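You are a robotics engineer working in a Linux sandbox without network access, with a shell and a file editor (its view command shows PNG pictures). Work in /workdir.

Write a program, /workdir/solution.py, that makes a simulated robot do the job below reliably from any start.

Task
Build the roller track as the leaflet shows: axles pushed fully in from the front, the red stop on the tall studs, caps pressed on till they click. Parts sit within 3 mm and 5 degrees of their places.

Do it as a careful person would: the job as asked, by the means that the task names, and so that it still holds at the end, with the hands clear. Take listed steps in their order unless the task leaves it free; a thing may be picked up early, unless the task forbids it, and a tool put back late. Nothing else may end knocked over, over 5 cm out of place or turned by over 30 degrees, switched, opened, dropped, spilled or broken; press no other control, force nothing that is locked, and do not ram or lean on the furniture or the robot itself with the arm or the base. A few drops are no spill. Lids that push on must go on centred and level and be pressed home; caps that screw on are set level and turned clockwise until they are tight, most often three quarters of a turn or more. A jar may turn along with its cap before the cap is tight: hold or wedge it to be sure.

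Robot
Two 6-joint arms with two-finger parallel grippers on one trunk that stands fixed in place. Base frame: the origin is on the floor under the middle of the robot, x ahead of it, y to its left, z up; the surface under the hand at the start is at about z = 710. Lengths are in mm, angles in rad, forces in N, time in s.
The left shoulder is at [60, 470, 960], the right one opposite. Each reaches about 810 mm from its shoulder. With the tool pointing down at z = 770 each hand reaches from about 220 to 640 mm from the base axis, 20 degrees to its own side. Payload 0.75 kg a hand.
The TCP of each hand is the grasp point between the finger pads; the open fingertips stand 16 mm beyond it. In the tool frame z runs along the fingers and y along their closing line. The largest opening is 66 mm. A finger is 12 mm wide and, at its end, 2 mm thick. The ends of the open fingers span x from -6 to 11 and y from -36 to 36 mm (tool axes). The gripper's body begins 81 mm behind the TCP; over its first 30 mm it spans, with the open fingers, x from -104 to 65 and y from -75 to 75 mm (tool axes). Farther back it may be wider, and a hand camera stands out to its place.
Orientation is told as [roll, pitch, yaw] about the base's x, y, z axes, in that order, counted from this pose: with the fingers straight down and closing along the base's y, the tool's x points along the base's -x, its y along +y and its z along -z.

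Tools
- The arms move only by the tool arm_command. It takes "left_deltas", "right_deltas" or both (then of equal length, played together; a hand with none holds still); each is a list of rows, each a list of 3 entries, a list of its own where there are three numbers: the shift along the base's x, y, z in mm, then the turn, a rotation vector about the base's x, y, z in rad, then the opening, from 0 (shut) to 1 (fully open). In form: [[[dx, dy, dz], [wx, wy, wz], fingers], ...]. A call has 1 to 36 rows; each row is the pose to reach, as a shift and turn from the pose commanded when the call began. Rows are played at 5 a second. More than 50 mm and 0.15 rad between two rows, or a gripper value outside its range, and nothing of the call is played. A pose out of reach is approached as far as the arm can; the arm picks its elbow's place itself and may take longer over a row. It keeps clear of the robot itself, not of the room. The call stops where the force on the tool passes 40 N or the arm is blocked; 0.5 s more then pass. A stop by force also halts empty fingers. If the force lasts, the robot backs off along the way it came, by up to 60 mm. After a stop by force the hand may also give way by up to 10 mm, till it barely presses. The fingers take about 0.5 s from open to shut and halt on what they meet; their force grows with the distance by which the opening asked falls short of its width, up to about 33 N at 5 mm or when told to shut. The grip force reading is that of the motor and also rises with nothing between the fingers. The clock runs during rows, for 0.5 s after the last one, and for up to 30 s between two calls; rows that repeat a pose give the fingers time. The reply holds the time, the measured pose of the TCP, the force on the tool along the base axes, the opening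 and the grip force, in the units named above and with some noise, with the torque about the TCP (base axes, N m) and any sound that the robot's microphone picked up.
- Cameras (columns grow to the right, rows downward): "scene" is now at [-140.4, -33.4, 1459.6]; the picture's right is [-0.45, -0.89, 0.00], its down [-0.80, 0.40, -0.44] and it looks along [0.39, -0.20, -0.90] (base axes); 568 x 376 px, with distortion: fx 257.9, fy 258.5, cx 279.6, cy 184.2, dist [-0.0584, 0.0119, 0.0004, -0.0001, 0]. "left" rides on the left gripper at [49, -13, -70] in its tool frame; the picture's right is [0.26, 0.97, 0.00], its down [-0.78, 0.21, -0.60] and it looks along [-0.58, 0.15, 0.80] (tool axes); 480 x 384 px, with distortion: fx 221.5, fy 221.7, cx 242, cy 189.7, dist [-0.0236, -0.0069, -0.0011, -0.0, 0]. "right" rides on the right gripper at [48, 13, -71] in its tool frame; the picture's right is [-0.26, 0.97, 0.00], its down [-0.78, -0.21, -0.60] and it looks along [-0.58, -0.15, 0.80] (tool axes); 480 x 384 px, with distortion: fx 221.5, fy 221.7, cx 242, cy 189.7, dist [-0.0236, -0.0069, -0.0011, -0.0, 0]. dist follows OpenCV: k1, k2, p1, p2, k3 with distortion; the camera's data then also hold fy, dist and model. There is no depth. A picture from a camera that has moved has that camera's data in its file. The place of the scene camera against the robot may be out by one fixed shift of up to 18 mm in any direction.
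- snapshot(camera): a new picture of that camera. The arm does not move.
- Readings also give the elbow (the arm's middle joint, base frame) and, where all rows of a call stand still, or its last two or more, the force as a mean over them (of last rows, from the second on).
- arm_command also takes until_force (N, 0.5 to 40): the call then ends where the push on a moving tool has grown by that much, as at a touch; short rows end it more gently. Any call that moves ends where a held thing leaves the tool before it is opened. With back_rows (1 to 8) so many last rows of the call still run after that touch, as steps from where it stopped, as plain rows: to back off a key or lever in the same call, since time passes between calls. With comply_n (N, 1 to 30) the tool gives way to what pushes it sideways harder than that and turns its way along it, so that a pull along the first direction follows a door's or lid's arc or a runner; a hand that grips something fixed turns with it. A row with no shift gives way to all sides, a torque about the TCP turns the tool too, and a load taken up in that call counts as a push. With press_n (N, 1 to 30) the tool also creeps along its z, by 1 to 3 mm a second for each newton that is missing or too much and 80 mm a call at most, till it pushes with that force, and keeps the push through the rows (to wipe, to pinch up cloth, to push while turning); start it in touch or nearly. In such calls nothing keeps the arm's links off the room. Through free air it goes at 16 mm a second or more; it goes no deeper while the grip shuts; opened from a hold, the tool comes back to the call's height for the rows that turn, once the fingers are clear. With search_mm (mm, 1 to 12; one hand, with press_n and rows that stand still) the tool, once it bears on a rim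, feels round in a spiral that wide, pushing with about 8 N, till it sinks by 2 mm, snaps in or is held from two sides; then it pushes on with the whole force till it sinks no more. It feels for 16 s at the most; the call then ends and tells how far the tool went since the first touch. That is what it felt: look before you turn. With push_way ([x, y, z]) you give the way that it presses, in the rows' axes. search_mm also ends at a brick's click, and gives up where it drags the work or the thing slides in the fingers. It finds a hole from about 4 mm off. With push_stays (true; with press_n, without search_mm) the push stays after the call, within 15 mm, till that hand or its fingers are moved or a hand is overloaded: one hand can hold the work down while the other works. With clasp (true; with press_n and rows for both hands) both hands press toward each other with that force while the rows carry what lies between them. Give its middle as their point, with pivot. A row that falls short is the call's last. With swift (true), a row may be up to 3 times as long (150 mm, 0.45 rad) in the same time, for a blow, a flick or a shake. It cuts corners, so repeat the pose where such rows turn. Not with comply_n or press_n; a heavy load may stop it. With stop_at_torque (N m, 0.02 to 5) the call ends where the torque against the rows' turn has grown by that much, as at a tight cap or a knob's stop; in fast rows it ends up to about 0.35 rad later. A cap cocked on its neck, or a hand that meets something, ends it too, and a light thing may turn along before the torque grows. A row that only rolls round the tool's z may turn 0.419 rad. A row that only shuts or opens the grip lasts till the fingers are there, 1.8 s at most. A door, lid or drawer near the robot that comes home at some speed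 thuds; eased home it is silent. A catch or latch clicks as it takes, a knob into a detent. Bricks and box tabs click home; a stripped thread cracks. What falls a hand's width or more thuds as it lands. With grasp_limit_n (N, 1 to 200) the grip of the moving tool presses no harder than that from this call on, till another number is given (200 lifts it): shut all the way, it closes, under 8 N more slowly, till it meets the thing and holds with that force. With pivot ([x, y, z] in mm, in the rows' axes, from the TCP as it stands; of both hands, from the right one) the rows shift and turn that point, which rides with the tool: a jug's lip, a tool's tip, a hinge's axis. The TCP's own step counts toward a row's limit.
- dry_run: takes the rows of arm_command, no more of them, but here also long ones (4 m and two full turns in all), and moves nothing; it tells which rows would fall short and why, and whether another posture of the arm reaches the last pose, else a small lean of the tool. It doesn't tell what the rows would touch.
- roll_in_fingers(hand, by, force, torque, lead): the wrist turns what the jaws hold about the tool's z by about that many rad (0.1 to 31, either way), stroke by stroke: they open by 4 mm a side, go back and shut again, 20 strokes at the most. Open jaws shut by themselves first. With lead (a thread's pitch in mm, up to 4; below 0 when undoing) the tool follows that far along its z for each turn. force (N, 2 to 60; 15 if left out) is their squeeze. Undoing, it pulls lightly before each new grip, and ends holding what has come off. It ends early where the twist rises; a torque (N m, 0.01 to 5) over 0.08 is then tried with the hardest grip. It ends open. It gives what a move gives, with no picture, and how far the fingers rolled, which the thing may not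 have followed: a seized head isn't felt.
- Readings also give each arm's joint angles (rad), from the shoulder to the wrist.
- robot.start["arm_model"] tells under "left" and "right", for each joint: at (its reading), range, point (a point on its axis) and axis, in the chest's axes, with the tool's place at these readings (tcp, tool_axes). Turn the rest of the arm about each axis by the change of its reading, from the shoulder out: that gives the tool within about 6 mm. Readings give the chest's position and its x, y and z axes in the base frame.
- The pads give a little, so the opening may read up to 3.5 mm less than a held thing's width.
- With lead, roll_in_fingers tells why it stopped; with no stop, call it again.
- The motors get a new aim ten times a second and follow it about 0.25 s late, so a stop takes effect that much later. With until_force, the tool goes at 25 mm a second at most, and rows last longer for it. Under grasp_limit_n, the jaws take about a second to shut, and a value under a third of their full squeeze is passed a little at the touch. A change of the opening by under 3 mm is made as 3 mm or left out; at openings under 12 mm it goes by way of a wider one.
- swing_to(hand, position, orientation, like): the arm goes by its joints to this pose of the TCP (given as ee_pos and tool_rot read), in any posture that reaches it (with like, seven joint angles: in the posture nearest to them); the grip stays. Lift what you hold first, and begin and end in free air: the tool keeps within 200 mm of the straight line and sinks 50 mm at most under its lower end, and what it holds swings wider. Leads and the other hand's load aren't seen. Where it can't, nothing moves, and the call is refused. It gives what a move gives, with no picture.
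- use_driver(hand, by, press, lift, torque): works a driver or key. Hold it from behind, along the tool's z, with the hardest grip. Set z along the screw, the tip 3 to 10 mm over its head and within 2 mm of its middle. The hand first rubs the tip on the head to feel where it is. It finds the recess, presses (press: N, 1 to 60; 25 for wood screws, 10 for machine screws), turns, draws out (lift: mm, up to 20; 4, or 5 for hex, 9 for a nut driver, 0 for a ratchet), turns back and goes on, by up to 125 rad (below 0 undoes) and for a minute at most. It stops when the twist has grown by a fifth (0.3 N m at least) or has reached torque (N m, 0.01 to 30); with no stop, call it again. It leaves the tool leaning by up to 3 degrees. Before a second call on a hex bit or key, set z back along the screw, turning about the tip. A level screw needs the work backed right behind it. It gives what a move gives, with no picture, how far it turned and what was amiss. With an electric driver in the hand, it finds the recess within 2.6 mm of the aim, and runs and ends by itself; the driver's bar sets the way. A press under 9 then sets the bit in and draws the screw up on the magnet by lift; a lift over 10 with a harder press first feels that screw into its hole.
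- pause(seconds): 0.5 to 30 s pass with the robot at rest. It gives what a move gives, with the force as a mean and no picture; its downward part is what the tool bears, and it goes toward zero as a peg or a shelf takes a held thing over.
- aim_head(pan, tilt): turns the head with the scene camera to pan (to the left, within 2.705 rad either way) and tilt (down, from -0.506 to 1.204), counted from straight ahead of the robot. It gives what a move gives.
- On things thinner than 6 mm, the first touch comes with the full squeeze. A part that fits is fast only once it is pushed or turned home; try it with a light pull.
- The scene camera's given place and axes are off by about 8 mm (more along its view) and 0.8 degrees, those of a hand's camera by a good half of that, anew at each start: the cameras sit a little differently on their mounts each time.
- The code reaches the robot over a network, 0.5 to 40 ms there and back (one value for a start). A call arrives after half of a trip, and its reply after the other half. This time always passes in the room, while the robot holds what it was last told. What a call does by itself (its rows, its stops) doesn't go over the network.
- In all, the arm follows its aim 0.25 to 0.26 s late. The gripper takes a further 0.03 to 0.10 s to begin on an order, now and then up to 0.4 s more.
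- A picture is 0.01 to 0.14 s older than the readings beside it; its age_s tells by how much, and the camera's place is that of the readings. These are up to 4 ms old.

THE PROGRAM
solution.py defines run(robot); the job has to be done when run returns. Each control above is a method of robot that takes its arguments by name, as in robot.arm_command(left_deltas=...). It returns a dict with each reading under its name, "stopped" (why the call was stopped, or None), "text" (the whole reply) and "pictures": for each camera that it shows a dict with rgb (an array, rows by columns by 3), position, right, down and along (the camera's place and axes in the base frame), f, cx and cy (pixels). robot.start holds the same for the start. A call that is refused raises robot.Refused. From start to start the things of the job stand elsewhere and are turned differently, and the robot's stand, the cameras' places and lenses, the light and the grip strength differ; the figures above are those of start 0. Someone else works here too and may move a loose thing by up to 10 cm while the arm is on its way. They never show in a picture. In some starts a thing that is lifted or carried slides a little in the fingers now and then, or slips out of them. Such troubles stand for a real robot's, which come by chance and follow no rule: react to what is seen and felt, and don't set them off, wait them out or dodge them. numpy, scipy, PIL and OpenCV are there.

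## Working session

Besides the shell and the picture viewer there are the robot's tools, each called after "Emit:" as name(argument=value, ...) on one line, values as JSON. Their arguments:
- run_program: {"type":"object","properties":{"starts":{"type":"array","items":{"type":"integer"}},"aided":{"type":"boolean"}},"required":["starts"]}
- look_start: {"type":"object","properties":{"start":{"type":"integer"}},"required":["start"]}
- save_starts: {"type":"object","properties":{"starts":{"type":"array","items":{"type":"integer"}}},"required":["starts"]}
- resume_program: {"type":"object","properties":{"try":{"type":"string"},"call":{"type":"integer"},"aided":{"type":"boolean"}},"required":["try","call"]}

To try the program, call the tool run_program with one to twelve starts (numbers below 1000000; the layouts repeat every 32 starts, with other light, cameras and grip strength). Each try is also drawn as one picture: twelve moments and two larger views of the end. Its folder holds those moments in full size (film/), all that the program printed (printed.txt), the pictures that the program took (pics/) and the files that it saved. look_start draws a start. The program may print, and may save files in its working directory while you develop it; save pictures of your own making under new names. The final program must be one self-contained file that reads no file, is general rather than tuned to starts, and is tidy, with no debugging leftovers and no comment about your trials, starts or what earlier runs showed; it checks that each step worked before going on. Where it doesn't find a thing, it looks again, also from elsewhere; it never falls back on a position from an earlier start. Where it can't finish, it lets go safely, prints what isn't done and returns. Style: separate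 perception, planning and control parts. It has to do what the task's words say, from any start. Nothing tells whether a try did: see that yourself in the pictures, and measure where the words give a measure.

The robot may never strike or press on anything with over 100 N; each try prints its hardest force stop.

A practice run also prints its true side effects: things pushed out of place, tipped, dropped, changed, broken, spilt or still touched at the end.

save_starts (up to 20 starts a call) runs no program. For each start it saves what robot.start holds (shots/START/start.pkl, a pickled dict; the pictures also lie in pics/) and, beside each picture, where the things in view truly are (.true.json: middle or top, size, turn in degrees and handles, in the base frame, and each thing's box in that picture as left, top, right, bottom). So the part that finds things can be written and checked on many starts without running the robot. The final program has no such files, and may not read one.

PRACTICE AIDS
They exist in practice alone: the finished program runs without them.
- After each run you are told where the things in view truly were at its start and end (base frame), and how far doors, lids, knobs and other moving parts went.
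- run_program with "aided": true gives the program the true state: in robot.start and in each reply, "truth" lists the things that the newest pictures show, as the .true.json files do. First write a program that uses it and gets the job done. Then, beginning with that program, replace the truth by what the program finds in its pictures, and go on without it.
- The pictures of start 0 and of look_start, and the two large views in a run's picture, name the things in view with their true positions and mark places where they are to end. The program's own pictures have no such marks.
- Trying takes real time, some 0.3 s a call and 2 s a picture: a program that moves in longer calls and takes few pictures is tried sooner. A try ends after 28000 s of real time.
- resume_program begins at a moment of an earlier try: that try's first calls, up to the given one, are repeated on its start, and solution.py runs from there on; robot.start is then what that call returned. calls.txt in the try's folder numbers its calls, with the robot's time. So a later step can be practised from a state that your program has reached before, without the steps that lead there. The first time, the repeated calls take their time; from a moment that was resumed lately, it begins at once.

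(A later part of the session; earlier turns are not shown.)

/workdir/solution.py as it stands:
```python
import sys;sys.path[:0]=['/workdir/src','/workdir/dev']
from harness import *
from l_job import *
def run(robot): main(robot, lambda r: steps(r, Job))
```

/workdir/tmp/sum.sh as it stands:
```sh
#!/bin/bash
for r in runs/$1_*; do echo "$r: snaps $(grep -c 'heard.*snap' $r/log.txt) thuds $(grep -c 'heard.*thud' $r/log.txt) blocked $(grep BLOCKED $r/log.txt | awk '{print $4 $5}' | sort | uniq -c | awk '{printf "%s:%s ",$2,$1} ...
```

Emit:
run_program(starts=[225,227,231,233,239,240,244,246,247,249,251,255])

```text
start 225: the program ran to its end; ended at 1484 s after 1237 calls; force stops 0; side effects: none; picture: runs/039_start225/film.png
truly, at the start (base frame, mm): blue side rail middle [258.0, -105.0, 743.0], turned -90.0 degrees; blue side rail middle [306.0, -105.0, 743.0], turned -90.0 degrees; orange roller middle [289.0, 211.0, 737.0], turned -90.0 degrees; headed axle middle [304.0, -320.0, 734.0], turned -90.0 degrees; orange roller middle [289.0, 153.0, 737.0], turned -90.0 degrees; headed axle middle [304.0, -370.0, 734.0], turned -90.0 degrees; orange roller middle [289.0, 95.0, 737.0], turned -90.0 degrees; headed axle middle [304.0, -420.0, 734.0], turned -90.0 degrees; orange roller middle [401.0, 211.0, 737.0], turned -90.0 degrees; headed axle middle [456.0, -320.0, 734.0], turned -90.0 degrees; orange roller middle [401.0, 153.0, 737.0], turned -90.0 degrees; headed axle middle [456.0, -370.0, 734.0], turned -90.0 degrees; orange roller middle [401.0, 95.0, 737.0], turned -90.0 degrees; headed axle middle [456.0, -420.0, 734.0], turned -90.0 degrees; red end stop middle [521.0, -105.0, 733.0], turned -90.0 degrees; yellow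 stud cap middle [499.0, 215.0, 730.0], turned -90.0 degrees
truly, at the end (base frame, mm): blue side rail middle [371.0, -105.0, 755.0], turned -90.0 degrees; blue side rail middle [467.0, -105.0, 755.0], turned -90.0 degrees; orange roller middle [420.0, -168.0, 763.0], turned -90.0 degrees; headed axle middle [415.0, -42.0, 764.0], turned -90.0 degrees; orange roller middle [420.0, -42.0, 763.0], turned -90.0 degrees; headed axle middle [415.0, 0.0, 764.0], turned -90.0 degrees; orange roller middle [420.0, -210.0, 763.0], turned -90.0 degrees; headed axle middle [415.0, -168.0, 764.0], turned -90.0 degrees; orange roller middle [420.0, -84.0, 763.0], turned -90.0 degrees; headed axle middle [414.0, -210.0, 764.0], turned -90.0 degrees; orange roller middle [420.0, -126.0, 763.0], turned -90.0 degrees; headed axle middle [414.0, -126.0, 764.0], turned -90.0 degrees; orange roller middle [420.0, 0.0, 763.0], turned -90.0 degrees; headed axle middle [414.0, -84.0, 764.0], turned -90.0 degrees; red end stop middle [418.0, -248.0, 787.0], turned 180.0 degrees; yellow stud cap middle [467.0, -248.0, 807.0], turned 145.0 degrees

start 227: the program ran to its end; ended at 1539 s after 1218 calls; force stops 0; side effects: none; picture: runs/039_start227/film.png
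truly, at the start (base frame, mm): blue side rail middle [358.0, -205.0, 743.0], turned -90.0 degrees; blue side rail middle [406.0, -205.0, 743.0], turned -90.0 degrees; orange roller middle [389.0, 111.0, 737.0], turned -90.0 degrees; headed axle middle [404.0, -420.0, 734.0], turned -90.0 degrees; orange roller middle [389.0, 53.0, 737.0], turned -90.0 degrees; headed axle middle [404.0, -470.0, 734.0], turned -90.0 degrees; orange roller middle [388.0, -5.0, 737.0], turned -90.0 degrees; headed axle middle [404.0, -520.0, 734.0], turned -90.0 degrees; orange roller middle [501.0, 111.0, 737.0], turned -90.0 degrees; headed axle middle [556.0, -420.0, 734.0], turned -90.0 degrees; orange roller middle [501.0, 53.0, 737.0], turned -90.0 degrees; headed axle middle [556.0, -470.0, 734.0], turned -90.0 degrees; orange roller middle [500.0, -5.0, 737.0], turned -90.0 degrees; headed axle middle [556.0, -520.0, 734.0], turned -90.0 degrees; red end stop middle [621.0, -205.0, 733.0], turned -90.0 degrees; yellow stud cap middle [599.0, 115.0, 730.0], turned -90.0 degrees
truly, at the end (base frame, mm): blue side rail middle [567.0, -206.0, 755.0], turned -90.0 degrees; blue side rail middle [471.0, -205.0, 755.0], turned -90.0 degrees; orange roller middle [520.0, -226.0, 763.0], turned -90.0 degrees; headed axle middle [515.0, -100.0, 764.0], turned -90.0 degrees; orange roller middle [520.0, -269.0, 763.0], turned -91.0 degrees; orange roller middle [520.0, -310.0, 763.0], turned -90.0 degrees; orange roller middle [520.0, -185.0, 763.0], turned -90.0 degrees; headed axle middle [515.0, -142.0, 764.0], turned -90.0 degrees; orange roller middle [520.0, -142.0, 763.0], turned -90.0 degrees; headed axle middle [514.0, -226.0, 764.0], turned -90.0 degrees; orange roller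 middle [520.0, -100.0, 763.0], turned -90.0 degrees; headed axle middle [515.0, -184.0, 764.0], turned -90.0 degrees; red end stop middle [519.0, -348.0, 787.0], turned 180.0 degrees; yellow stud cap middle [470.0, -348.0, 807.0], turned -147.0 degrees; yellow stud cap middle [567.0, -62.0, 785.0], turned -142.0 degrees; yellow stud cap middle [471.0, -62.0, 785.0], turned -114.0 degrees

start 231: the program ran to its end; ended at 1427 s after 1175 calls; force stops 0; side effects: none; picture: runs/039_start231/film.png
truly, at the start (base frame, mm): blue side rail middle [308.0, -205.0, 743.0], turned -90.0 degrees; blue side rail middle [356.0, -205.0, 743.0], turned -90.0 degrees; orange roller middle [339.0, 111.0, 737.0], turned -90.0 degrees; headed axle middle [354.0, -420.0, 734.0], turned -90.0 degrees; orange roller middle [339.0, 53.0, 737.0], turned -90.0 degrees; headed axle middle [354.0, -470.0, 734.0], turned -90.0 degrees; orange roller middle [338.0, -5.0, 737.0], turned -90.0 degrees; headed axle middle [354.0, -520.0, 734.0], turned -90.0 degrees; orange roller middle [451.0, 111.0, 737.0], turned -90.0 degrees; headed axle middle [506.0, -420.0, 734.0], turned -90.0 degrees; orange roller middle [451.0, 53.0, 737.0], turned -90.0 degrees; headed axle middle [506.0, -470.0, 734.0], turned -90.0 degrees; orange roller middle [450.0, -5.0, 737.0], turned -90.0 degrees; headed axle middle [506.0, -520.0, 734.0], turned -90.0 degrees; red end stop middle [571.0, -205.0, 733.0], turned -90.0 degrees; yellow stud cap middle [533.0, 131.0, 730.0], turned 26.0 degrees
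truly, at the end (base frame, mm): blue side rail middle [517.0, -204.0, 755.0], turned -90.0 degrees; blue side rail middle [421.0, -205.0, 755.0], turned -90.0 degrees; orange roller middle [470.0, -183.0, 763.0], turned -90.0 degrees; headed axle middle [464.0, -99.0, 764.0], turned -90.0 degrees; orange roller middle [470.0, -268.0, 763.0], turned -90.0 degrees; headed axle middle [464.0, -141.0, 764.0], turned -90.0 degrees; orange roller middle [470.0, -310.0, 763.0], turned -90.0 degrees; headed axle middle [464.0, -183.0, 764.0], turned -90.0 degrees; orange roller middle [469.0, -99.0, 763.0], turned -90.0 degrees; headed axle middle [464.0, -226.0, 764.0], turned -90.0 degrees; orange roller middle [469.0, -141.0, 763.0], turned -90.0 degrees; headed axle middle [464.0, -310.0, 764.0], turned -90.0 degrees; orange roller middle [470.0, -226.0, 763.0], turned -90.0 degrees; headed axle middle [464.0, -268.0, 764.0], turned -90.0 degrees; red end stop middle [469.0, -348.0, 787.0], turned -180.0 degrees; yellow stud cap middle [516.0, -348.0, 807.0], turned -40.0 degrees

start 233: the program ran to its end; ended at 1550 s after 1214 calls; force stops 0; side effects: none; picture: runs/039_start233/film.png
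truly, at the start (base frame, mm): blue side rail middle [359.0, -155.0, 743.0], turned -90.0 degrees; blue side rail middle [407.0, -155.0, 743.0], turned -90.0 degrees; orange roller middle [389.0, 161.0, 737.0], turned -90.0 degrees; headed axle middle [404.0, -369.0, 734.0], turned -90.0 degrees; orange roller middle [389.0, 103.0, 737.0], turned -90.0 degrees; headed axle middle [404.0, -419.0, 734.0], turned -90.0 degrees; orange roller middle [389.0, 45.0, 737.0], turned -90.0 degrees; headed axle middle [404.0, -469.0, 734.0], turned -90.0 degrees; orange roller middle [501.0, 161.0, 737.0], turned -90.0 degrees; headed axle middle [556.0, -369.0, 734.0], turned -90.0 degrees; orange roller middle [501.0, 103.0, 737.0], turned -90.0 degrees; headed axle middle [556.0, -419.0, 734.0], turned -90.0 degrees; orange roller middle [501.0, 45.0, 737.0], turned -90.0 degrees; headed axle middle [556.0, -469.0, 734.0], turned -90.0 degrees; red end stop middle [622.0, -155.0, 733.0], turned -90.0 degrees; yellow stud cap middle [599.0, 165.0, 730.0], turned -90.0 degrees
truly, at the end (base frame, mm): blue side rail middle [567.0, -154.0, 755.0], turned -90.0 degrees; blue side rail middle [471.0, -154.0, 755.0], turned -90.0 degrees; orange roller middle [520.0, -133.0, 763.0], turned -90.0 degrees; headed axle middle [515.0, -49.0, 764.0], turned -90.0 degrees; orange roller middle [520.0, -217.0, 763.0], turned -90.0 degrees; headed axle middle [515.0, -133.0, 764.0], turned -90.0 degrees; orange roller middle [520.0, -259.0, 763.0], turned -90.0 degrees; headed axle middle [515.0, -259.0, 764.0], turned -90.0 degrees; orange roller middle [520.0, -176.0, 763.0], turned -90.0 degrees; headed axle middle [515.0, -91.0, 764.0], turned -90.0 degrees; orange roller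 middle [520.0, -91.0, 763.0], turned -90.0 degrees; headed axle middle [515.0, -176.0, 764.0], turned -90.0 degrees; orange roller middle [520.0, -49.0, 763.0], turned -90.0 degrees; headed axle middle [515.0, -218.0, 764.0], turned -90.0 degrees; red end stop middle [519.0, -298.0, 787.0], turned 180.0 degrees; yellow stud cap middle [567.0, -298.0, 807.0], turned -152.0 degrees

start 239: the program ran to its end; ended at 1454 s after 1169 calls; force stops 0; side effects: none; picture: runs/039_start239/film.png
truly, at the start (base frame, mm): blue side rail middle [308.0, -205.0, 743.0], turned -90.0 degrees; blue side rail middle [356.0, -205.0, 743.0], turned -90.0 degrees; orange roller middle [339.0, 111.0, 737.0], turned -90.0 degrees; headed axle middle [354.0, -420.0, 734.0], turned -90.0 degrees; orange roller middle [339.0, 53.0, 737.0], turned -90.0 degrees; headed axle middle [354.0, -470.0, 734.0], turned -90.0 degrees; orange roller middle [338.0, -5.0, 737.0], turned -90.0 degrees; headed axle middle [354.0, -520.0, 734.0], turned -90.0 degrees; orange roller middle [451.0, 111.0, 737.0], turned -90.0 degrees; headed axle middle [506.0, -420.0, 734.0], turned -90.0 degrees; orange roller middle [451.0, 53.0, 737.0], turned -90.0 degrees; headed axle middle [506.0, -470.0, 734.0], turned -90.0 degrees; orange roller middle [450.0, -5.0, 737.0], turned -90.0 degrees; headed axle middle [506.0, -520.0, 734.0], turned -90.0 degrees; red end stop middle [571.0, -205.0, 733.0], turned -90.0 degrees; yellow stud cap middle [532.0, 120.0, 730.0], turned -167.0 degrees
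truly, at the end (base frame, mm): blue side rail middle [517.0, -204.0, 755.0], turned -90.0 degrees; blue side rail middle [421.0, -204.0, 755.0], turned -90.0 degrees; orange roller middle [470.0, -226.0, 763.0], turned -91.0 degrees; headed axle middle [465.0, -183.0, 764.0], turned -90.0 degrees; orange roller middle [470.0, -268.0, 763.0], turned -90.0 degrees; headed axle middle [465.0, -99.0, 764.0], turned -90.0 degrees; orange roller middle [470.0, -310.0, 763.0], turned -90.0 degrees; headed axle middle [465.0, -141.0, 764.0], turned -90.0 degrees; orange roller middle [470.0, -142.0, 763.0], turned -90.0 degrees; headed axle middle [465.0, -225.0, 764.0], turned -90.0 degrees; orange roller middle [470.0, -183.0, 763.0], turned -90.0 degrees; headed axle middle [465.0, -268.0, 764.0], turned -90.0 degrees; orange roller middle [470.0, -99.0, 763.0], turned -90.0 degrees; headed axle middle [464.0, -310.0, 764.0], turned -90.0 degrees; red end stop middle [468.0, -348.0, 787.0], turned -180.0 degrees; yellow stud cap middle [517.0, -348.0, 807.0], turned 126.0 degrees

start 240: the program ran to its end; ended at 1458 s after 1198 calls; force stops 0; side effects: none; picture: runs/039_start240/film.png
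truly, at the start (base frame, mm): blue side rail middle [308.0, -155.0, 743.0], turned -90.0 degrees; blue side rail middle [356.0, -155.0, 743.0], turned -90.0 degrees; orange roller middle [339.0, 161.0, 737.0], turned -90.0 degrees; headed axle middle [354.0, -370.0, 734.0], turned -90.0 degrees; orange roller middle [339.0, 103.0, 737.0], turned -90.0 degrees; headed axle middle [354.0, -420.0, 734.0], turned -90.0 degrees; orange roller middle [339.0, 45.0, 737.0], turned -90.0 degrees; headed axle middle [354.0, -470.0, 734.0], turned -90.0 degrees; orange roller middle [451.0, 161.0, 737.0], turned -90.0 degrees; headed axle middle [506.0, -370.0, 734.0], turned -90.0 degrees; orange roller middle [451.0, 103.0, 737.0], turned -90.0 degrees; headed axle middle [506.0, -420.0, 734.0], turned -90.0 degrees; orange roller middle [451.0, 45.0, 737.0], turned -90.0 degrees; headed axle middle [506.0, -470.0, 734.0], turned -90.0 degrees; red end stop middle [571.0, -155.0, 733.0], turned -90.0 degrees; yellow stud cap middle [549.0, 165.0, 730.0], turned -90.0 degrees
truly, at the end (base frame, mm): blue side rail middle [517.0, -155.0, 755.0], turned -90.0 degrees; blue side rail middle [421.0, -155.0, 755.0], turned -90.0 degrees; orange roller middle [470.0, -134.0, 763.0], turned -90.0 degrees; headed axle middle [465.0, -134.0, 764.0], turned -90.0 degrees; orange roller middle [470.0, -218.0, 763.0], turned -90.0 degrees; orange roller middle [470.0, -260.0, 763.0], turned -90.0 degrees; orange roller middle [470.0, -176.0, 763.0], turned -90.0 degrees; headed axle middle [465.0, -176.0, 764.0], turned -90.0 degrees; orange roller middle [470.0, -92.0, 763.0], turned -90.0 degrees; headed axle middle [465.0, -218.0, 764.0], turned -90.0 degrees; orange roller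 middle [470.0, -50.0, 763.0], turned -90.0 degrees; headed axle middle [465.0, -260.0, 764.0], turned -90.0 degrees; red end stop middle [469.0, -298.0, 787.0], turned -180.0 degrees; yellow stud cap middle [421.0, -298.0, 807.0], turned -175.0 degrees; yellow stud cap middle [421.0, -12.0, 785.0], turned -113.0 degrees; packing carton front flap middle [620.0, 315.0, 870.0], turned to 6.0 degrees (shut -90.0, open 60.0)
truly, parts that move: packing carton front flap turns from -90 (shut) to 60 (open) degrees: 6 at the start, 6 to 6 on the way, 6 at the end

start 244: the program ran to its end; ended at 1375 s after 1196 calls; force stops 0; side effects: none; picture: runs/039_start244/film.png
truly, at the start (base frame, mm): blue side rail middle [303.0, -133.0, 743.0], turned -93.0 degrees; blue side rail middle [356.0, -105.0, 743.0], turned -90.0 degrees; orange roller middle [339.0, 211.0, 737.0], turned -90.0 degrees; headed axle middle [354.0, -320.0, 734.0], turned -90.0 degrees; orange roller middle [339.0, 153.0, 737.0], turned -90.0 degrees; headed axle middle [354.0, -370.0, 734.0], turned -90.0 degrees; orange roller middle [339.0, 95.0, 737.0], turned -90.0 degrees; headed axle middle [354.0, -420.0, 734.0], turned -90.0 degrees; orange roller middle [451.0, 211.0, 737.0], turned -90.0 degrees; headed axle middle [506.0, -320.0, 734.0], turned -90.0 degrees; orange roller middle [451.0, 153.0, 737.0], turned -90.0 degrees; headed axle middle [506.0, -370.0, 734.0], turned -90.0 degrees; orange roller middle [451.0, 95.0, 737.0], turned -90.0 degrees; headed axle middle [506.0, -420.0, 734.0], turned -90.0 degrees; red end stop middle [571.0, -105.0, 733.0], turned -90.0 degrees; yellow stud cap middle [541.0, 234.0, 730.0], turned -133.0 degrees
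truly, at the end (base frame, mm): blue side rail middle [421.0, -104.0, 755.0], turned -90.0 degrees; blue side rail middle [517.0, -105.0, 755.0], turned -90.0 degrees; orange roller middle [470.0, -42.0, 763.0], turned -90.0 degrees; headed axle middle [464.0, -84.0, 764.0], turned -90.0 degrees; orange roller middle [470.0, -168.0, 763.0], turned -90.0 degrees; headed axle middle [464.0, -42.0, 764.0], turned -90.0 degrees; orange roller middle [470.0, -210.0, 763.0], turned -91.0 degrees; headed axle middle [464.0, 1.0, 764.0], turned -90.0 degrees; orange roller middle [470.0, -84.0, 763.0], turned -90.0 degrees; headed axle middle [464.0, -126.0, 764.0], turned -90.0 degrees; orange roller middle [470.0, -126.0, 763.0], turned -90.0 degrees; headed axle middle [464.0, -168.0, 764.0], turned -90.0 degrees; orange roller middle [470.0, 0.0, 763.0], turned -90.0 degrees; headed axle middle [464.0, -210.0, 764.0], turned -91.0 degrees; red end stop middle [469.0, -248.0, 787.0], turned 180.0 degrees; yellow stud cap middle [516.0, -248.0, 807.0], turned 141.0 degrees

start 246: the program ran to its end; ended at 1420 s after 1190 calls; force stops 0; side effects: none; picture: runs/039_start246/film.png
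truly, at the start (base frame, mm): blue side rail middle [308.0, -105.0, 743.0], turned -90.0 degrees; blue side rail middle [356.0, -105.0, 743.0], turned -90.0 degrees; orange roller middle [339.0, 211.0, 737.0], turned -90.0 degrees; headed axle middle [354.0, -320.0, 734.0], turned -90.0 degrees; orange roller middle [339.0, 153.0, 737.0], turned -90.0 degrees; headed axle middle [354.0, -370.0, 734.0], turned -90.0 degrees; orange roller middle [339.0, 95.0, 737.0], turned -90.0 degrees; headed axle middle [354.0, -420.0, 734.0], turned -90.0 degrees; orange roller middle [451.0, 211.0, 737.0], turned -90.0 degrees; headed axle middle [506.0, -320.0, 734.0], turned -90.0 degrees; orange roller middle [451.0, 153.0, 737.0], turned -90.0 degrees; headed axle middle [506.0, -370.0, 734.0], turned -90.0 degrees; orange roller middle [451.0, 95.0, 737.0], turned -90.0 degrees; headed axle middle [506.0, -420.0, 734.0], turned -90.0 degrees; red end stop middle [571.0, -105.0, 733.0], turned -90.0 degrees; yellow stud cap middle [549.0, 215.0, 730.0], turned -90.0 degrees
truly, at the end (base frame, mm): blue side rail middle [421.0, -104.0, 755.0], turned -90.0 degrees; blue side rail middle [517.0, -105.0, 755.0], turned -90.0 degrees; orange roller middle [470.0, -167.0, 763.0], turned -91.0 degrees; headed axle middle [465.0, -84.0, 764.0], turned -91.0 degrees; orange roller middle [470.0, -126.0, 763.0], turned -91.0 degrees; headed axle middle [465.0, -42.0, 764.0], turned -91.0 degrees; orange roller middle [470.0, -210.0, 763.0], turned -91.0 degrees; headed axle middle [465.0, 1.0, 764.0], turned -91.0 degrees; orange roller middle [470.0, -84.0, 763.0], turned -91.0 degrees; headed axle middle [465.0, -126.0, 764.0], turned -91.0 degrees; orange roller middle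 [470.0, -42.0, 763.0], turned -91.0 degrees; headed axle middle [465.0, -167.0, 764.0], turned -91.0 degrees; orange roller middle [470.0, 0.0, 763.0], turned -91.0 degrees; headed axle middle [464.0, -210.0, 764.0], turned -91.0 degrees; red end stop middle [468.0, -248.0, 787.0], turned 180.0 degrees; yellow stud cap middle [517.0, -248.0, 807.0], turned -130.0 degrees

start 247: the program ran to its end; ended at 1332 s after 1075 calls; force stops 0; side effects: none; picture: runs/039_start247/film.png
truly, at the start (base frame, mm): blue side rail middle [258.0, -155.0, 743.0], turned -90.0 degrees; blue side rail middle [306.0, -155.0, 743.0], turned -90.0 degrees; orange roller middle [289.0, 161.0, 737.0], turned -90.0 degrees; headed axle middle [304.0, -370.0, 734.0], turned -90.0 degrees; orange roller middle [289.0, 103.0, 737.0], turned -90.0 degrees; headed axle middle [304.0, -420.0, 734.0], turned -90.0 degrees; orange roller middle [289.0, 45.0, 737.0], turned -90.0 degrees; headed axle middle [304.0, -470.0, 734.0], turned -90.0 degrees; orange roller middle [401.0, 161.0, 737.0], turned -90.0 degrees; headed axle middle [456.0, -370.0, 734.0], turned -90.0 degrees; orange roller middle [401.0, 103.0, 737.0], turned -90.0 degrees; headed axle middle [456.0, -420.0, 734.0], turned -90.0 degrees; orange roller middle [401.0, 45.0, 737.0], turned -90.0 degrees; headed axle middle [456.0, -470.0, 734.0], turned -90.0 degrees; red end stop middle [521.0, -155.0, 733.0], turned -90.0 degrees; yellow stud cap middle [499.0, 165.0, 730.0], turned -90.0 degrees
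truly, at the end (base frame, mm): blue side rail middle [371.0, -155.0, 755.0], turned -90.0 degrees; blue side rail middle [467.0, -155.0, 755.0], turned -90.0 degrees; orange roller middle [420.0, -49.0, 763.0], turned -90.0 degrees; headed axle middle [415.0, -133.0, 764.0], turned -90.0 degrees; orange roller middle [420.0, -218.0, 763.0], turned -90.0 degrees; orange roller middle [420.0, -260.0, 763.0], turned -90.0 degrees; headed axle middle [415.0, -176.0, 764.0], turned -90.0 degrees; orange roller middle [420.0, -92.0, 763.0], turned -90.0 degrees; headed axle middle [414.0, -260.0, 764.0], turned -90.0 degrees; orange roller middle [420.0, -133.0, 763.0], turned -90.0 degrees; orange roller middle [420.0, -176.0, 763.0], turned -90.0 degrees; headed axle middle [415.0, -218.0, 764.0], turned -90.0 degrees; red end stop middle [419.0, -298.0, 787.0], turned 180.0 degrees; yellow stud cap middle [371.0, -298.0, 807.0], turned -180.0 degrees; yellow stud cap middle [467.0, -298.0, 807.0], turned -161.0 degrees; yellow stud cap middle [467.0, -12.0, 785.0], turned -85.0 degrees

start 249: the program ran to its end; ended at 1487 s after 1206 calls; force stops 0; side effects: none; picture: runs/039_start249/film.png
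truly, at the start (base frame, mm): blue side rail middle [308.0, -205.0, 743.0], turned -90.0 degrees; blue side rail middle [356.0, -205.0, 743.0], turned -90.0 degrees; orange roller middle [339.0, 111.0, 737.0], turned -90.0 degrees; headed axle middle [354.0, -420.0, 734.0], turned -90.0 degrees; orange roller middle [339.0, 53.0, 737.0], turned -90.0 degrees; headed axle middle [354.0, -470.0, 734.0], turned -90.0 degrees; orange roller middle [338.0, -5.0, 737.0], turned -90.0 degrees; headed axle middle [354.0, -520.0, 734.0], turned -90.0 degrees; orange roller middle [451.0, 111.0, 737.0], turned -90.0 degrees; headed axle middle [506.0, -420.0, 734.0], turned -90.0 degrees; orange roller middle [451.0, 53.0, 737.0], turned -90.0 degrees; headed axle middle [506.0, -470.0, 734.0], turned -90.0 degrees; orange roller middle [450.0, -5.0, 737.0], turned -90.0 degrees; headed axle middle [506.0, -520.0, 734.0], turned -90.0 degrees; red end stop middle [571.0, -205.0, 733.0], turned -90.0 degrees; yellow stud cap middle [549.0, 115.0, 730.0], turned -90.0 degrees
truly, at the end (base frame, mm): blue side rail middle [421.0, -205.0, 755.0], turned -90.0 degrees; blue side rail middle [517.0, -205.0, 755.0], turned -90.0 degrees; orange roller middle [470.0, -226.0, 763.0], turned -90.0 degrees; headed axle middle [465.0, -142.0, 764.0], turned -90.0 degrees; orange roller middle [470.0, -268.0, 763.0], turned -90.0 degrees; headed axle middle [465.0, -184.0, 764.0], turned -90.0 degrees; orange roller middle [470.0, -310.0, 763.0], turned -90.0 degrees; headed axle middle [465.0, -100.0, 764.0], turned -90.0 degrees; orange roller middle [470.0, -100.0, 763.0], turned -90.0 degrees; headed axle middle [465.0, -268.0, 764.0], turned -90.0 degrees; orange roller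 middle [470.0, -184.0, 763.0], turned -90.0 degrees; headed axle middle [465.0, -310.0, 764.0], turned -90.0 degrees; orange roller middle [470.0, -142.0, 763.0], turned -90.0 degrees; headed axle middle [465.0, -226.0, 764.0], turned -90.0 degrees; red end stop middle [469.0, -348.0, 787.0], turned -180.0 degrees; yellow stud cap middle [517.0, -348.0, 807.0], turned -139.0 degrees

start 251: the program ran to its end; ended at 1434 s after 1172 calls; force stops 0; side effects: none; picture: runs/039_start251/film.png
truly, at the start (base frame, mm): blue side rail middle [258.0, -155.0, 743.0], turned -90.0 degrees; blue side rail middle [306.0, -155.0, 743.0], turned -90.0 degrees; orange roller middle [289.0, 161.0, 737.0], turned -90.0 degrees; headed axle middle [304.0, -370.0, 734.0], turned -90.0 degrees; orange roller middle [289.0, 103.0, 737.0], turned -90.0 degrees; headed axle middle [304.0, -420.0, 734.0], turned -90.0 degrees; orange roller middle [289.0, 45.0, 737.0], turned -90.0 degrees; headed axle middle [304.0, -470.0, 734.0], turned -90.0 degrees; orange roller middle [401.0, 161.0, 737.0], turned -90.0 degrees; headed axle middle [456.0, -370.0, 734.0], turned -90.0 degrees; orange roller middle [401.0, 103.0, 737.0], turned -90.0 degrees; headed axle middle [456.0, -420.0, 734.0], turned -90.0 degrees; orange roller middle [401.0, 45.0, 737.0], turned -90.0 degrees; headed axle middle [456.0, -470.0, 734.0], turned -90.0 degrees; red end stop middle [521.0, -155.0, 733.0], turned -90.0 degrees; yellow stud cap middle [499.0, 165.0, 730.0], turned -90.0 degrees
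truly, at the end (base frame, mm): blue side rail middle [371.0, -156.0, 755.0], turned -90.0 degrees; blue side rail middle [467.0, -156.0, 755.0], turned -90.0 degrees; orange roller middle [420.0, -50.0, 763.0], turned -90.0 degrees; headed axle middle [415.0, -218.0, 764.0], turned -90.0 degrees; orange roller middle [420.0, -218.0, 763.0], turned -90.0 degrees; headed axle middle [415.0, -50.0, 764.0], turned -90.0 degrees; orange roller middle [420.0, -261.0, 763.0], turned -90.0 degrees; headed axle middle [415.0, -93.0, 764.0], turned -90.0 degrees; orange roller middle [420.0, -135.0, 763.0], turned -90.0 degrees; headed axle middle [414.0, -260.0, 764.0], turned -90.0 degrees; orange roller middle [420.0, -93.0, 763.0], turned -90.0 degrees; headed axle middle [415.0, -177.0, 764.0], turned -90.0 degrees; orange roller middle [420.0, -177.0, 763.0], turned -90.0 degrees; headed axle middle [415.0, -135.0, 764.0], turned -90.0 degrees; red end stop middle [418.0, -299.0, 787.0], turned 180.0 degrees; yellow stud cap middle [467.0, -298.0, 807.0], turned 128.0 degrees

start 255: the program ran to its end; ended at 1412 s after 1145 calls; force stops 0; side effects: none; picture: runs/039_start255/film.png
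truly, at the start (base frame, mm): blue side rail middle [308.0, -205.0, 743.0], turned -90.0 degrees; blue side rail middle [356.0, -205.0, 743.0], turned -90.0 degrees; orange roller middle [339.0, 111.0, 737.0], turned -90.0 degrees; headed axle middle [354.0, -420.0, 734.0], turned -90.0 degrees; orange roller middle [339.0, 53.0, 737.0], turned -90.0 degrees; headed axle middle [354.0, -470.0, 734.0], turned -90.0 degrees; orange roller middle [338.0, -5.0, 737.0], turned -90.0 degrees; headed axle middle [354.0, -520.0, 734.0], turned -90.0 degrees; orange roller middle [451.0, 111.0, 737.0], turned -90.0 degrees; headed axle middle [506.0, -420.0, 734.0], turned -90.0 degrees; orange roller middle [451.0, 53.0, 737.0], turned -90.0 degrees; headed axle middle [506.0, -470.0, 734.0], turned -90.0 degrees; orange roller middle [450.0, -5.0, 737.0], turned -90.0 degrees; headed axle middle [506.0, -520.0, 734.0], turned -90.0 degrees; red end stop middle [571.0, -205.0, 733.0], turned -90.0 degrees; yellow stud cap middle [549.0, 115.0, 730.0], turned -90.0 degrees
truly, at the end (base frame, mm): blue side rail middle [421.0, -205.0, 755.0], turned -90.0 degrees; blue side rail middle [517.0, -204.0, 755.0], turned -90.0 degrees; orange roller middle [470.0, -142.0, 763.0], turned -90.0 degrees; headed axle middle [465.0, -100.0, 764.0], turned -90.0 degrees; orange roller middle [470.0, -268.0, 763.0], turned -90.0 degrees; headed axle middle [465.0, -184.0, 764.0], turned -90.0 degrees; orange roller middle [470.0, -310.0, 763.0], turned -90.0 degrees; headed axle middle [465.0, -142.0, 764.0], turned -90.0 degrees; orange roller middle [470.0, -100.0, 763.0], turned -90.0 degrees; headed axle middle [464.0, -226.0, 764.0], turned -90.0 degrees; orange roller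 middle [470.0, -184.0, 763.0], turned -90.0 degrees; headed axle middle [464.0, -310.0, 764.0], turned -90.0 degrees; orange roller middle [470.0, -226.0, 763.0], turned -90.0 degrees; headed axle middle [464.0, -268.0, 764.0], turned -90.0 degrees; red end stop middle [469.0, -348.0, 787.0], turned 180.0 degrees; yellow stud cap middle [516.0, -348.0, 807.0], turned -155.0 degrees
```

```bash
cd /workdir; bash tmp/sum.sh 039; grep -h "review" runs/039_*/log.txt | awk '{print $NF}' | sort -n | head -12 | tr '\n' ' '; tail -qn1 runs/039_*/printed.txt | cut -c1-80
```

```text
runs/039_start225: snaps 4 thuds 0 blocked axle104:5 cap6.2:1 rail74.2:1  final -1.5 0.0 0.2 -1.6 -1.1 -0.1 
 790  967.3 TROUBLE 0 the axle would not go in
runs/039_start227: snaps 4 thuds 0 blocked roller28.3:1  final -1.6 -1.5 -2.4 -2.4 -1.0 -0.8 
runs/039_start231: snaps 4 thuds 0 blocked axle104:1 cap6.2:4 roller28.3:2  final 0.2 -3.6 0.1 0.2 0.3 0.2 
1135 1376.8 TROUBLE 0 the cap would not go in
runs/039_start233: snaps 4 thuds 0 blocked axle104:1 cap6.2:1 roller28.3:1  final -0.8 -0.6 -1.0 -0.6 -0.4 -1.0 
1056 1333.2 TROUBLE 0 the cap is no longer where it was
runs/039_start239: snaps 4 thuds 0 blocked cap6.2:1  final 0.1 0.2 0.0 -0.1 -0.4 -3.8 
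runs/039_start240: snaps 4 thuds 0 blocked axle104:4  final 0.2 -0.3 -0.0 -1.5 -0.8 -0.1 
 853 1034.0 TROUBLE 0 the axle would not go in
runs/039_start244: snaps 4 thuds 0 blocked axle104:1  final -0.8 -0.4 0.4 -0.9 -1.0 0.6 
runs/039_start246: snaps 4 thuds 0 blocked cap6.2:1  final -0.7 0.1 0.2 0.1 0.2 -0.8 
runs/039_start247: snaps 4 thuds 0 blocked  final 0.5 0.2 0.1 0.1 -0.1 -0.0 
runs/039_start249: snaps 4 thuds 0 blocked axle104:3 cap6.2:1 rail74.2:4 roller28.3:1  final 0.2 0.2 0.3 0.2 0.1 0.1 
  93  111.9 TROUBLE 0 the rail would not go in
runs/039_start251: snaps 4 thuds 0 blocked axle104:4  final -0.1 0.2 0.2 0.2 0.1 0.1 
 582  704.3 TROUBLE 0 the axle would not go in
 937 1139.3 TROUBLE 0 the cap is no longer where it was
runs/039_start255: snaps 4 thuds 0 blocked rail52.2:1 roller28.3:1  final 0.1 -0.3 -0.0 -0.1 -0.2 -0.1 
0.22 0.29 0.47 0.51 0.51 0.54 0.54 0.55 0.55 0.56 0.58 0.58                                                                                 
                                                                                
                                                                                
                                                                                
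                                                                                
                                                                                
                                                                                
                                                                                
                                                                                
                                                                                
                                                                                
                                                                                
```

```bash
cd /workdir; cat tmp/lg.sh; bash tmp/lg.sh runs/039_start249 40 125 130 | grep -vE "^ *[0-9]+ +[0-9.]+ (fit|arm_command|snapshot)" | head -90
```

```text
#!/bin/bash
# lg.sh run from to
awk -v a=$2 -v b=$3 '$1+0>=a && $1+0<=b && $1 ~ /^[0-9]+$/' runs/$1/log.txt | grep -v TEXT | sed 's/ q \[[^]]*\]//; s/  */ /g; s/\[ /[/g; s/look [0-9.]*s/look/' | cut -c1-${4:-170}awk: fatal: cannot open file `runs/runs/039_start249/log.txt' for reading: No such file or directory
```

```bash
cd /workdir; bash tmp/lg.sh 039_start249 45 125 150 | head -120
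```

```text
 46 65.4 look kit 1711/0.92 l [-0.2 -0.1 0.1 -0. 0.1 0. ] r [0.3 -0.3 -0.4 0. -0. -0.1] rail [0.2 -0. 0.1 -0. 0.1 -0. ] 315/0.91
 46 65.4 keys [-0.6 0. -1.2 -1.3 0. -2.1]
 47 73.5 move r 36 miss [-0.6 -1.6 -2.1 -0.3 0.3 -0.1] F [-0.4, 1.3, -0.4] w 13.9
 49 73.5 look kit 1725/0.93 l [0.1 -0.2 1.2 -0.1 -0.2 -0.1] r [-0.3 0.3 0.1 0.1 0. 0. ] rail [0. -0. -0.1 0.1 3.2 0.1] 326/0.94
 49 73.5 keys [-1.6 -2.4 6.9 -0.8 -2.9 -10.4]
 49 73.5 BLOCKED rail 74.2 0 [0.4 -1.3 0.4]
 50 75.0 move r 3 miss [0.9 -1.4 -1.6 -0.3 -0.1 -0.1] F [7.8, 4.5, -3.8] w 13.9
 52 75.0 look kit 1697/0.91 l [-0. -0. -0. 0. 0. -0.] r [0.3 0.2 -0.2 0.1 0.1 0.1] rail [0.1 0. -0.2 0.1 0.5 0. ] 308/0.91
 52 75.0 keys [1.2 -1.6 0.2 1.4 -1.6 -3.3]
 53 76.1 move r 1 miss [1. -1.1 -0.8 -0.1 0. 0. ] F [1.0, 1.5, 0.0] w 13.9
 55 76.1 look kit 1704/0.92 l [-0.1 -0.1 -0.1 0. 0. 0. ] r [-0.3 -0.2 -0.4 -0.1 0. 0. ] rail [-0. -0. 0. 0. 0. 0.] 317/0.91
 55 76.1 keys [0.8 -1.4 -0.6 0.5 -1.4 -1.8]
 56 77.2 move r 1 miss [-0.6 0.3 -2.3 -0.4 0.1 0.2] F [4.1, 0.5, -4.8] w 13.9
 58 77.2 look kit 1697/0.92 l [-0. 0. -0.1 -0. 0. -0. ] r [0.2 -0.4 0.5 0. 0. -0.1] rail [-0.1 0. -0. 0. -0. -0. ] 314/0.90
 58 77.2 keys [-0.1 -0.3 -1. -0.8 -0.3 -2.4]
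 59 85.3 move r 36 miss [-3. -0.1 -2.1 -0.4 0.6 0.5] F [-3.9, -0.2, 0.1] w 13.9
 61 85.3 look kit 1744/0.93 l [0.6 0.5 -0.8 0.2 0. 0.1] r [0.3 0. 0.4 0.1 -0.1 -0. ] rail [0.2 -0. -0.2 -0.3 3. -0.2] 311/0.94
 61 85.3 keys [-1.1 -1.2 6.6 -5. -1.7 -9.8]
 61 85.3 BLOCKED rail 74.2 1 [3.9 0.1 -0.1]
 62 86.8 move r 3 miss [0.3 -0.5 -1.9 -0.2 -0.1 0. ] F [7.2, 2.5, -3.8] w 13.9
 64 86.8 look kit 1741/0.93 l [0.1 -0. -0.3 0. 0. -0. ] r [0. -0.5 -0.7 -0.1 0. 0.1] rail [-0. 0. -0.1 0. 0.2 0. ] 296/0.90
 64 86.8 keys [0.4 -1.1 -1.2 0.1 -1.1 -3.7]
 65 87.9 move r 1 miss [0.2 -1.4 -2.2 -0.1 0.3 -0.4] F [-0.1, 0.1, -0.3] w 13.9
 67 87.9 look kit 1746/0.92 l [0.1 -0.1 0.8 -0.1 -0.1 -0. ] r [-0.5 0.5 -0.2 -0. 0.1 0. ] rail [-0.1 0. -0. 0. 0. 0. ] 298/0.89
 67 87.9 keys [-1.4 -0.9 -1.9 0.2 -0.9 -2.8]
 68 89.0 move r 1 miss [0.4 -0.2 -0.2 0. -0.1 -0.1] F [7.0, 2.3, -5.7] w 13.9
 70 89.0 look kit 1732/0.92 l [-0.1 0.1 0.2 0. 0. 0. ] r [-0.3 0.1 0.1 0.1 0. -0. ] rail [0.1 -0. 0.2 -0.1 0.1 0.1] 307/0.90
 70 89.0 keys [-0.3 -0.1 -0.4 0.5 -0.1 -0.2]
 71 97.1 move r 36 miss [-1. -0.4 1.4 -0. 0.4 -0.3] F [-0.5, -0.2, -0.1] w 13.9
 73 97.1 look kit 1755/0.92 l [-0.1 -0.1 -0.6 0.1 0.1 -0. ] r [0.5 -0.2 -0. -0. -0.1 0. ] rail [0.2 0. -0.3 0.2 2. 0.1] 309/0.94
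 73 97.1 keys [-1.7 -1.6 6.7 0.3 -1.8 -3.5]
 73 97.1 BLOCKED rail 74.2 2 [0.5 0.2 0.1]
 74 98.6 move r 3 miss [-0.9 -1.4 0. 0. 0. 0. ] F [-0.9, 0.2, -5.8] w 13.9
 76 98.6 look kit 1726/0.91 l [0.1 -0.2 0.8 -0.1 -0.1 -0. ] r [-0. 0.2 -0.2 0.1 0.1 -0. ] rail [0.1 0. -0.1 0.1 0.2 0. ] 294/0.86
 76 98.6 keys [-1.1 -1.4 0.4 -0.8 -1.4 -0.5]
 77 99.7 move r 1 miss [0. -1.1 1.4 -0.1 -0. 0.1] F [-4.4, -1.7, -2.0] w 13.9
 79 99.7 look kit 1722/0.92 l [0. 0.1 -0.1 -0. 0. -0. ] r [0.2 0.1 0.5 0. -0. 0. ] rail [-0.2 0. 0. 0. -0. -0. ] 297/0.90
 79 99.7 keys [0.8 -0.8 2.2 -0.1 -0.8 1.8]
 80 100.8 move r 1 miss [0. -0.3 -0.3 0. 0.2 -0.1] F [1.0, 0.5, -0.1] w 13.9
 82 100.8 look kit 1751/0.91 l [-0. -0. -0.1 0. 0. 0. ] r [0. -0.1 0.1 0. -0. -0. ] rail [0.1 0. -0.1 0. 0. -0. ] 293/0.90
 82 100.8 keys [-0.4 -0.5 -0.1 0.2 -0.5 -0.1]
 83 108.9 move r 36 miss [-2. 1.7 -1.3 -0. 0.4 0.3] F [1.0, 1.5, -1.0] w 13.9
 85 108.9 look kit 1740/0.92 l [-0.2 -0.1 -0.5 0. 0.1 0. ] r [0.3 -0.3 0.3 0. -0.1 0. ] rail [0. -0. 0.1 -0.1 1.9 -0.1] 301/0.94
 85 108.9 keys [-0.7 0.7 3.7 -3.1 0.6 -5.8]
 85 108.9 BLOCKED rail 74.2 3 [-1. -1.5 1. ]
 87 108.9 look kit 1740/0.92 l [-0.1 -0.1 -0. 0. -0. 0. ] r [-0.1 -0. -0.1 -0. -0. 0. ] rail [-0.1 -0. 0.1 -0. 0. -0. ] 297/0.94
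 87 108.9 keys [0.1 -0.3 71.4 -2.3 -0.5 61.8]
 88 110.6 move r 2 miss [0. 0.9 0.3 0. -0.1 0.1] F [6.6, 2.6, -4.7] w 13.9
 90 110.6 look kit 1729/0.92 l [0. 0. -0.1 0. 0. -0. ] r [-0.4 0.2 0.1 0.1 0.1 0. ] rail [-0. -0. 0.1 -0. -0.1 -0. ] 296/0.88
 90 110.6 keys [-0.1 1.2 -0.2 -0.9 1.2 0.8]
 91 111.9 move r 2 miss [1.3 0.6 0.1 -0.1 -0. -0. ] F [-0.8, 0.1, -6.0] w 13.9
 93 111.9 look kit 1730/0.92 l [0.1 0. 0.9 -0.1 -0.1 -0. ] r [-0.1 -0.5 -0.9 0. 0.1 -0. ] rail [-0.1 -0. 0. 0. 0. 0. ] 291/0.88
 93 111.9 keys [1. 0.1 -0.5 1.4 0.1 -1.3]
 93 111.9 TROUBLE 0 the rail would not go in
 93 111.9 approach 3.8
 94 113.2 move r 1 miss [1. 0.2 0.9 -0.1 -0.2 0.1] F [6.8, 2.8, -4.6] w 13.9
 96 113.2 look kit 1735/0.91 l [0. 0.1 -0.1 0. 0. -0. ] r [0.5 0.1 0.3 -0. -0. -0.1] rail [0.1 0. -0.1 -0. -0.1 -0. ] 288/0.85
 97 115.2 move r 2 miss [0.2 -1.8 -0.7 -0.2 0.3 -0.2] F [0.4, 0.4, -0.2] w 13.9
 99 115.2 look kit 1729/0.91 l [0. 0. -0. 0. 0. 0.] r [0. -0.1 0. -0.1 -0.1 0. ] rail [-0. 0. 0. 0. 0. 0.] 298/0.86
 99 115.2 keys [-0.4 -2. -0. 0.5 -2. -1.4]
 100 116.3 move r 1 miss [-0.1 -1. -1. 0. 0.1 -0.1] F [0.6, 0.2, -0.9] w 13.9
 102 116.3 look kit 1746/0.92 l [-0. -0. -0. 0. 0. 0.] r [-0.4 0.3 -0.1 0.1 0.1 0.1] rail [-0. -0. 0. -0. 0.1 0. ] 302/0.88
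 102 116.3 keys [-0.9 -0.6 -1.2 -0.5 -0.6 -1.1]
 103 124.4 move r 36 miss [-2.9 -0.2 -1.9 -0.1 0.5 0.6] F [-1.0, -0.2, -0.5] w 13.9
 105 124.4 look kit 1758/0.93 l [-0. -0. -0.3 0. 0. 0. ] r [0.6 -0.1 0.8 0.1 -0.1 -0.1] rail [0. -0. 0. -0. 0. -0.3] 295/0.96
 105 124.4 keys [-0.5 -0.3 -0.8 -4.3 -0.4 -1.3]
 105 124.4 keys [-0.5 -0.3 66.9 -4.3 -0.4 66.4]
 106 125.8 move r 2 miss [-0.7 0.2 -1.1 0. 0.1 0.3] F [0.0, 0.1, -0.1] w 13.9
 108 125.8 look kit 1686/0.92 l [0. 0. 0. 0. 0. -0.] r [0.1 -0.3 -0.2 0. -0.1 -0. ] rail [0.2 0. -0.1 0. 0.1 0. ] 263/0.95
 108 125.8 keys [-0. -0.3 -1.2 -1.3 -0.3 -1.6]
 109 126.9 move r 1 miss [-0.5 -0.2 -1.1 -0.1 0. 0.1] F [0.9, 1.0, -0.7] w 13.9
 111 126.9 look kit 1725/0.92 l [0.1 -0.1 -0.1 0. 0. -0. ] r [-0. 0. 0.1 -0. 0. 0. ] rail [0. 0. -0.1 -0. -0.1 -0. ] 297/0.94
 111 126.9 keys [-0.3 -0.2 -1. -0.9 -0.2 -1. ]
 111 126.9 keys [-0.3 -0.2 54.2 -0.9 -0.2 54.2]
 112 135.0 move r 36 miss [-0.2 -0.6 -0.7 -0.1 -0. 0.1] F [-0.7, -0.6, 0.0] w 13.9
 114 135.0 look kit 1662/0.94 l [0.1 -0. 0.3 -0. 0. -0. ] r [-0.3 0.1 -0. 0. 0. 0.1] rail [0.1 0. 0. 0.2 -0.3 0.1] 284/0.95
 114 135.0 keys [-0.4 -0.5 -1.3 -0.6 -0.5 -0.4]
 114 135.0 keys [-0.4 -0.5 44.4 -0.6 -0.5 45.3]
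 115 136.1 move r 1 miss [0.4 -0.2 -1. -0.1 0.1 -0. ] F [-5.8, -3.0, -0.5] w 13.9
 117 136.1 look kit 1653/0.94 l [0.1 -0.1 -0.1 -0. 0. -0. ] r [-0.1 0.6 0.3 0.1 -0. -0. ] rail [-0.2 -0. 0.1 -0. 0.2 -0. ] 297/0.96
 117 136.1 keys [0.3 0.5 -0.2 0.3 0.5 -1.2]
 118 137.4 move r 2 miss [0.5 -0.1 -1.6 0.1 -0.2 0.3] F [0.7, 0.7, -0.5] w 13.9
 120 137.4 look kit 1423/0.89 l [-0. 0. -0. 0. 0. 0.] r [-0.2 -0.1 -0.9 -0. 0.1 0. ] rail [-0. 0. -0.1 0.1 0.1 0.1] 206/0.95
 120 137.4 keys [0.7 -0.3 -2.3 0. -0.3 -2.7]
 121 138.9 move r 3 miss [0.5 -0. -0.5 0. -0.2 -0.1] F [0.4, -0.2, 3.7] w 13.9
 123 138.9 look kit 1388/0.90 l [-0.2 -0. -0. 0. -0. -0. ] r [-0. -0.2 0.4 -0. -0. 0. ] rail [0.1 0. -0.1 -0.1 -0. 0.1] 204/0.93
 123 138.9 keys [0.2 -0.4 -0. 0.8 -0.4 -0. ]
 125 141.8 move r 4 miss [2.4 2.2 3. 0.3 -0.4 0.3] F [5.3, 2.9, -3.0] w 20.7
```

```bash
cd /workdir; python3 build.py tmp/built.py; awk 'length>120 {print FILENAME":"FNR": "$0}' src/*.py | grep -v "# dev"; cat build.py
```

```text
2455 lines; long: [990, 991, 1344, 1541, 1717, 1950, 2201, 2253, 2416]
src/g_scene.py:158:             step, _ = best_step(lambda steps: marks.score(maps, moved(marks.points, -(steps + depth) @ turn.T, eye)), across)
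src/g_scene.py:159:             fits.append(Fit(pictures, hand.fingers, hand.fingers, [hand.camera], (8, 5, 3, 2, 2), {hand.camera: step + depth}))
src/h_space.py:100:         count = 4 * max(np.linalg.norm(steps[:, :3], axis=1).max() / mm, np.linalg.norm(steps[:, 3:], axis=1).max() / rad)
src/i_plan.py:169:     return cheapest(space, [option for option in options if option[1] < bound], grip, closing, [0 * Z, 25 * Z], bound, end)
src/i_plan.py:345:         if all(norm(eye - other) > 70 for other, _ in chosen) and space.clearance(q, skin, 18) >= (18 if chosen else 12):
src/k_robot.py:97:                 if not any(space.clearance(q, self.skin(arm), 50) >= 50 and self.try_travel(arm, q) for _, q in options):
src/l_job.py:74:         """Slides the held part, in growing steps, till so far before the goal or a stall; gives the way that is left."""
src/l_job.py:127:         handiest = sorted(spots(self.scene, part.kind), key=lambda spot: spot.best(space, part.kind, inv(part.local))[0])
src/l_job.py:297:         """Does a step; after a trouble, gets the hands clear and takes it up again. Gives the last trouble, if it fails."""
"""Joins src/*.py into solution.py."""
import glob,re,sys
HEAD='''"""Builds the roller track: two rails, six rollers, six axles, the stop and four caps.

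The hand cameras' pictures are fitted to a model of the kit, which tells where the parts and the hands truly are.
Each part is picked, carried under the eye of the other hand's camera, felt into its seat, and checked.
Lengths are in mm, angles in rad, forces in N.
"""
'''
SECTION={'a':'Geometry','c':'Model of the kit and of the hands','d':'Perception','h':'Planning','j':'Control','l':'The job'}
out=HEAD
for f in sorted(glob.glob('/workdir/src/[a-z]_*.py')):
    lines=[l for l in open(f).read().splitlines() if not l.endswith('# dev') and not re.match(r'from [a-z]_\w+ import \*',l)]
    text='\n'.join(lines).strip('\n');k=f.split('/')[-1][0]
    head='# '+(' '+SECTION[k]+' ').center(116,'=')+'\n\n' if k in SECTION else ''
    if k=='a': i=text.index('cv2.setNumThreads');out+=text[:i]+head+text[i:]+'\n'
    else: out+='\n\n'+head+text+'\n'
open(sys.argv[1] if len(sys.argv)>1 else '/workdir/solution.py','w').write(out)
print(len(out.splitlines()),'lines; long:',[k+1 for k,l in enumerate(out.splitlines()) if len(l)>120])
```

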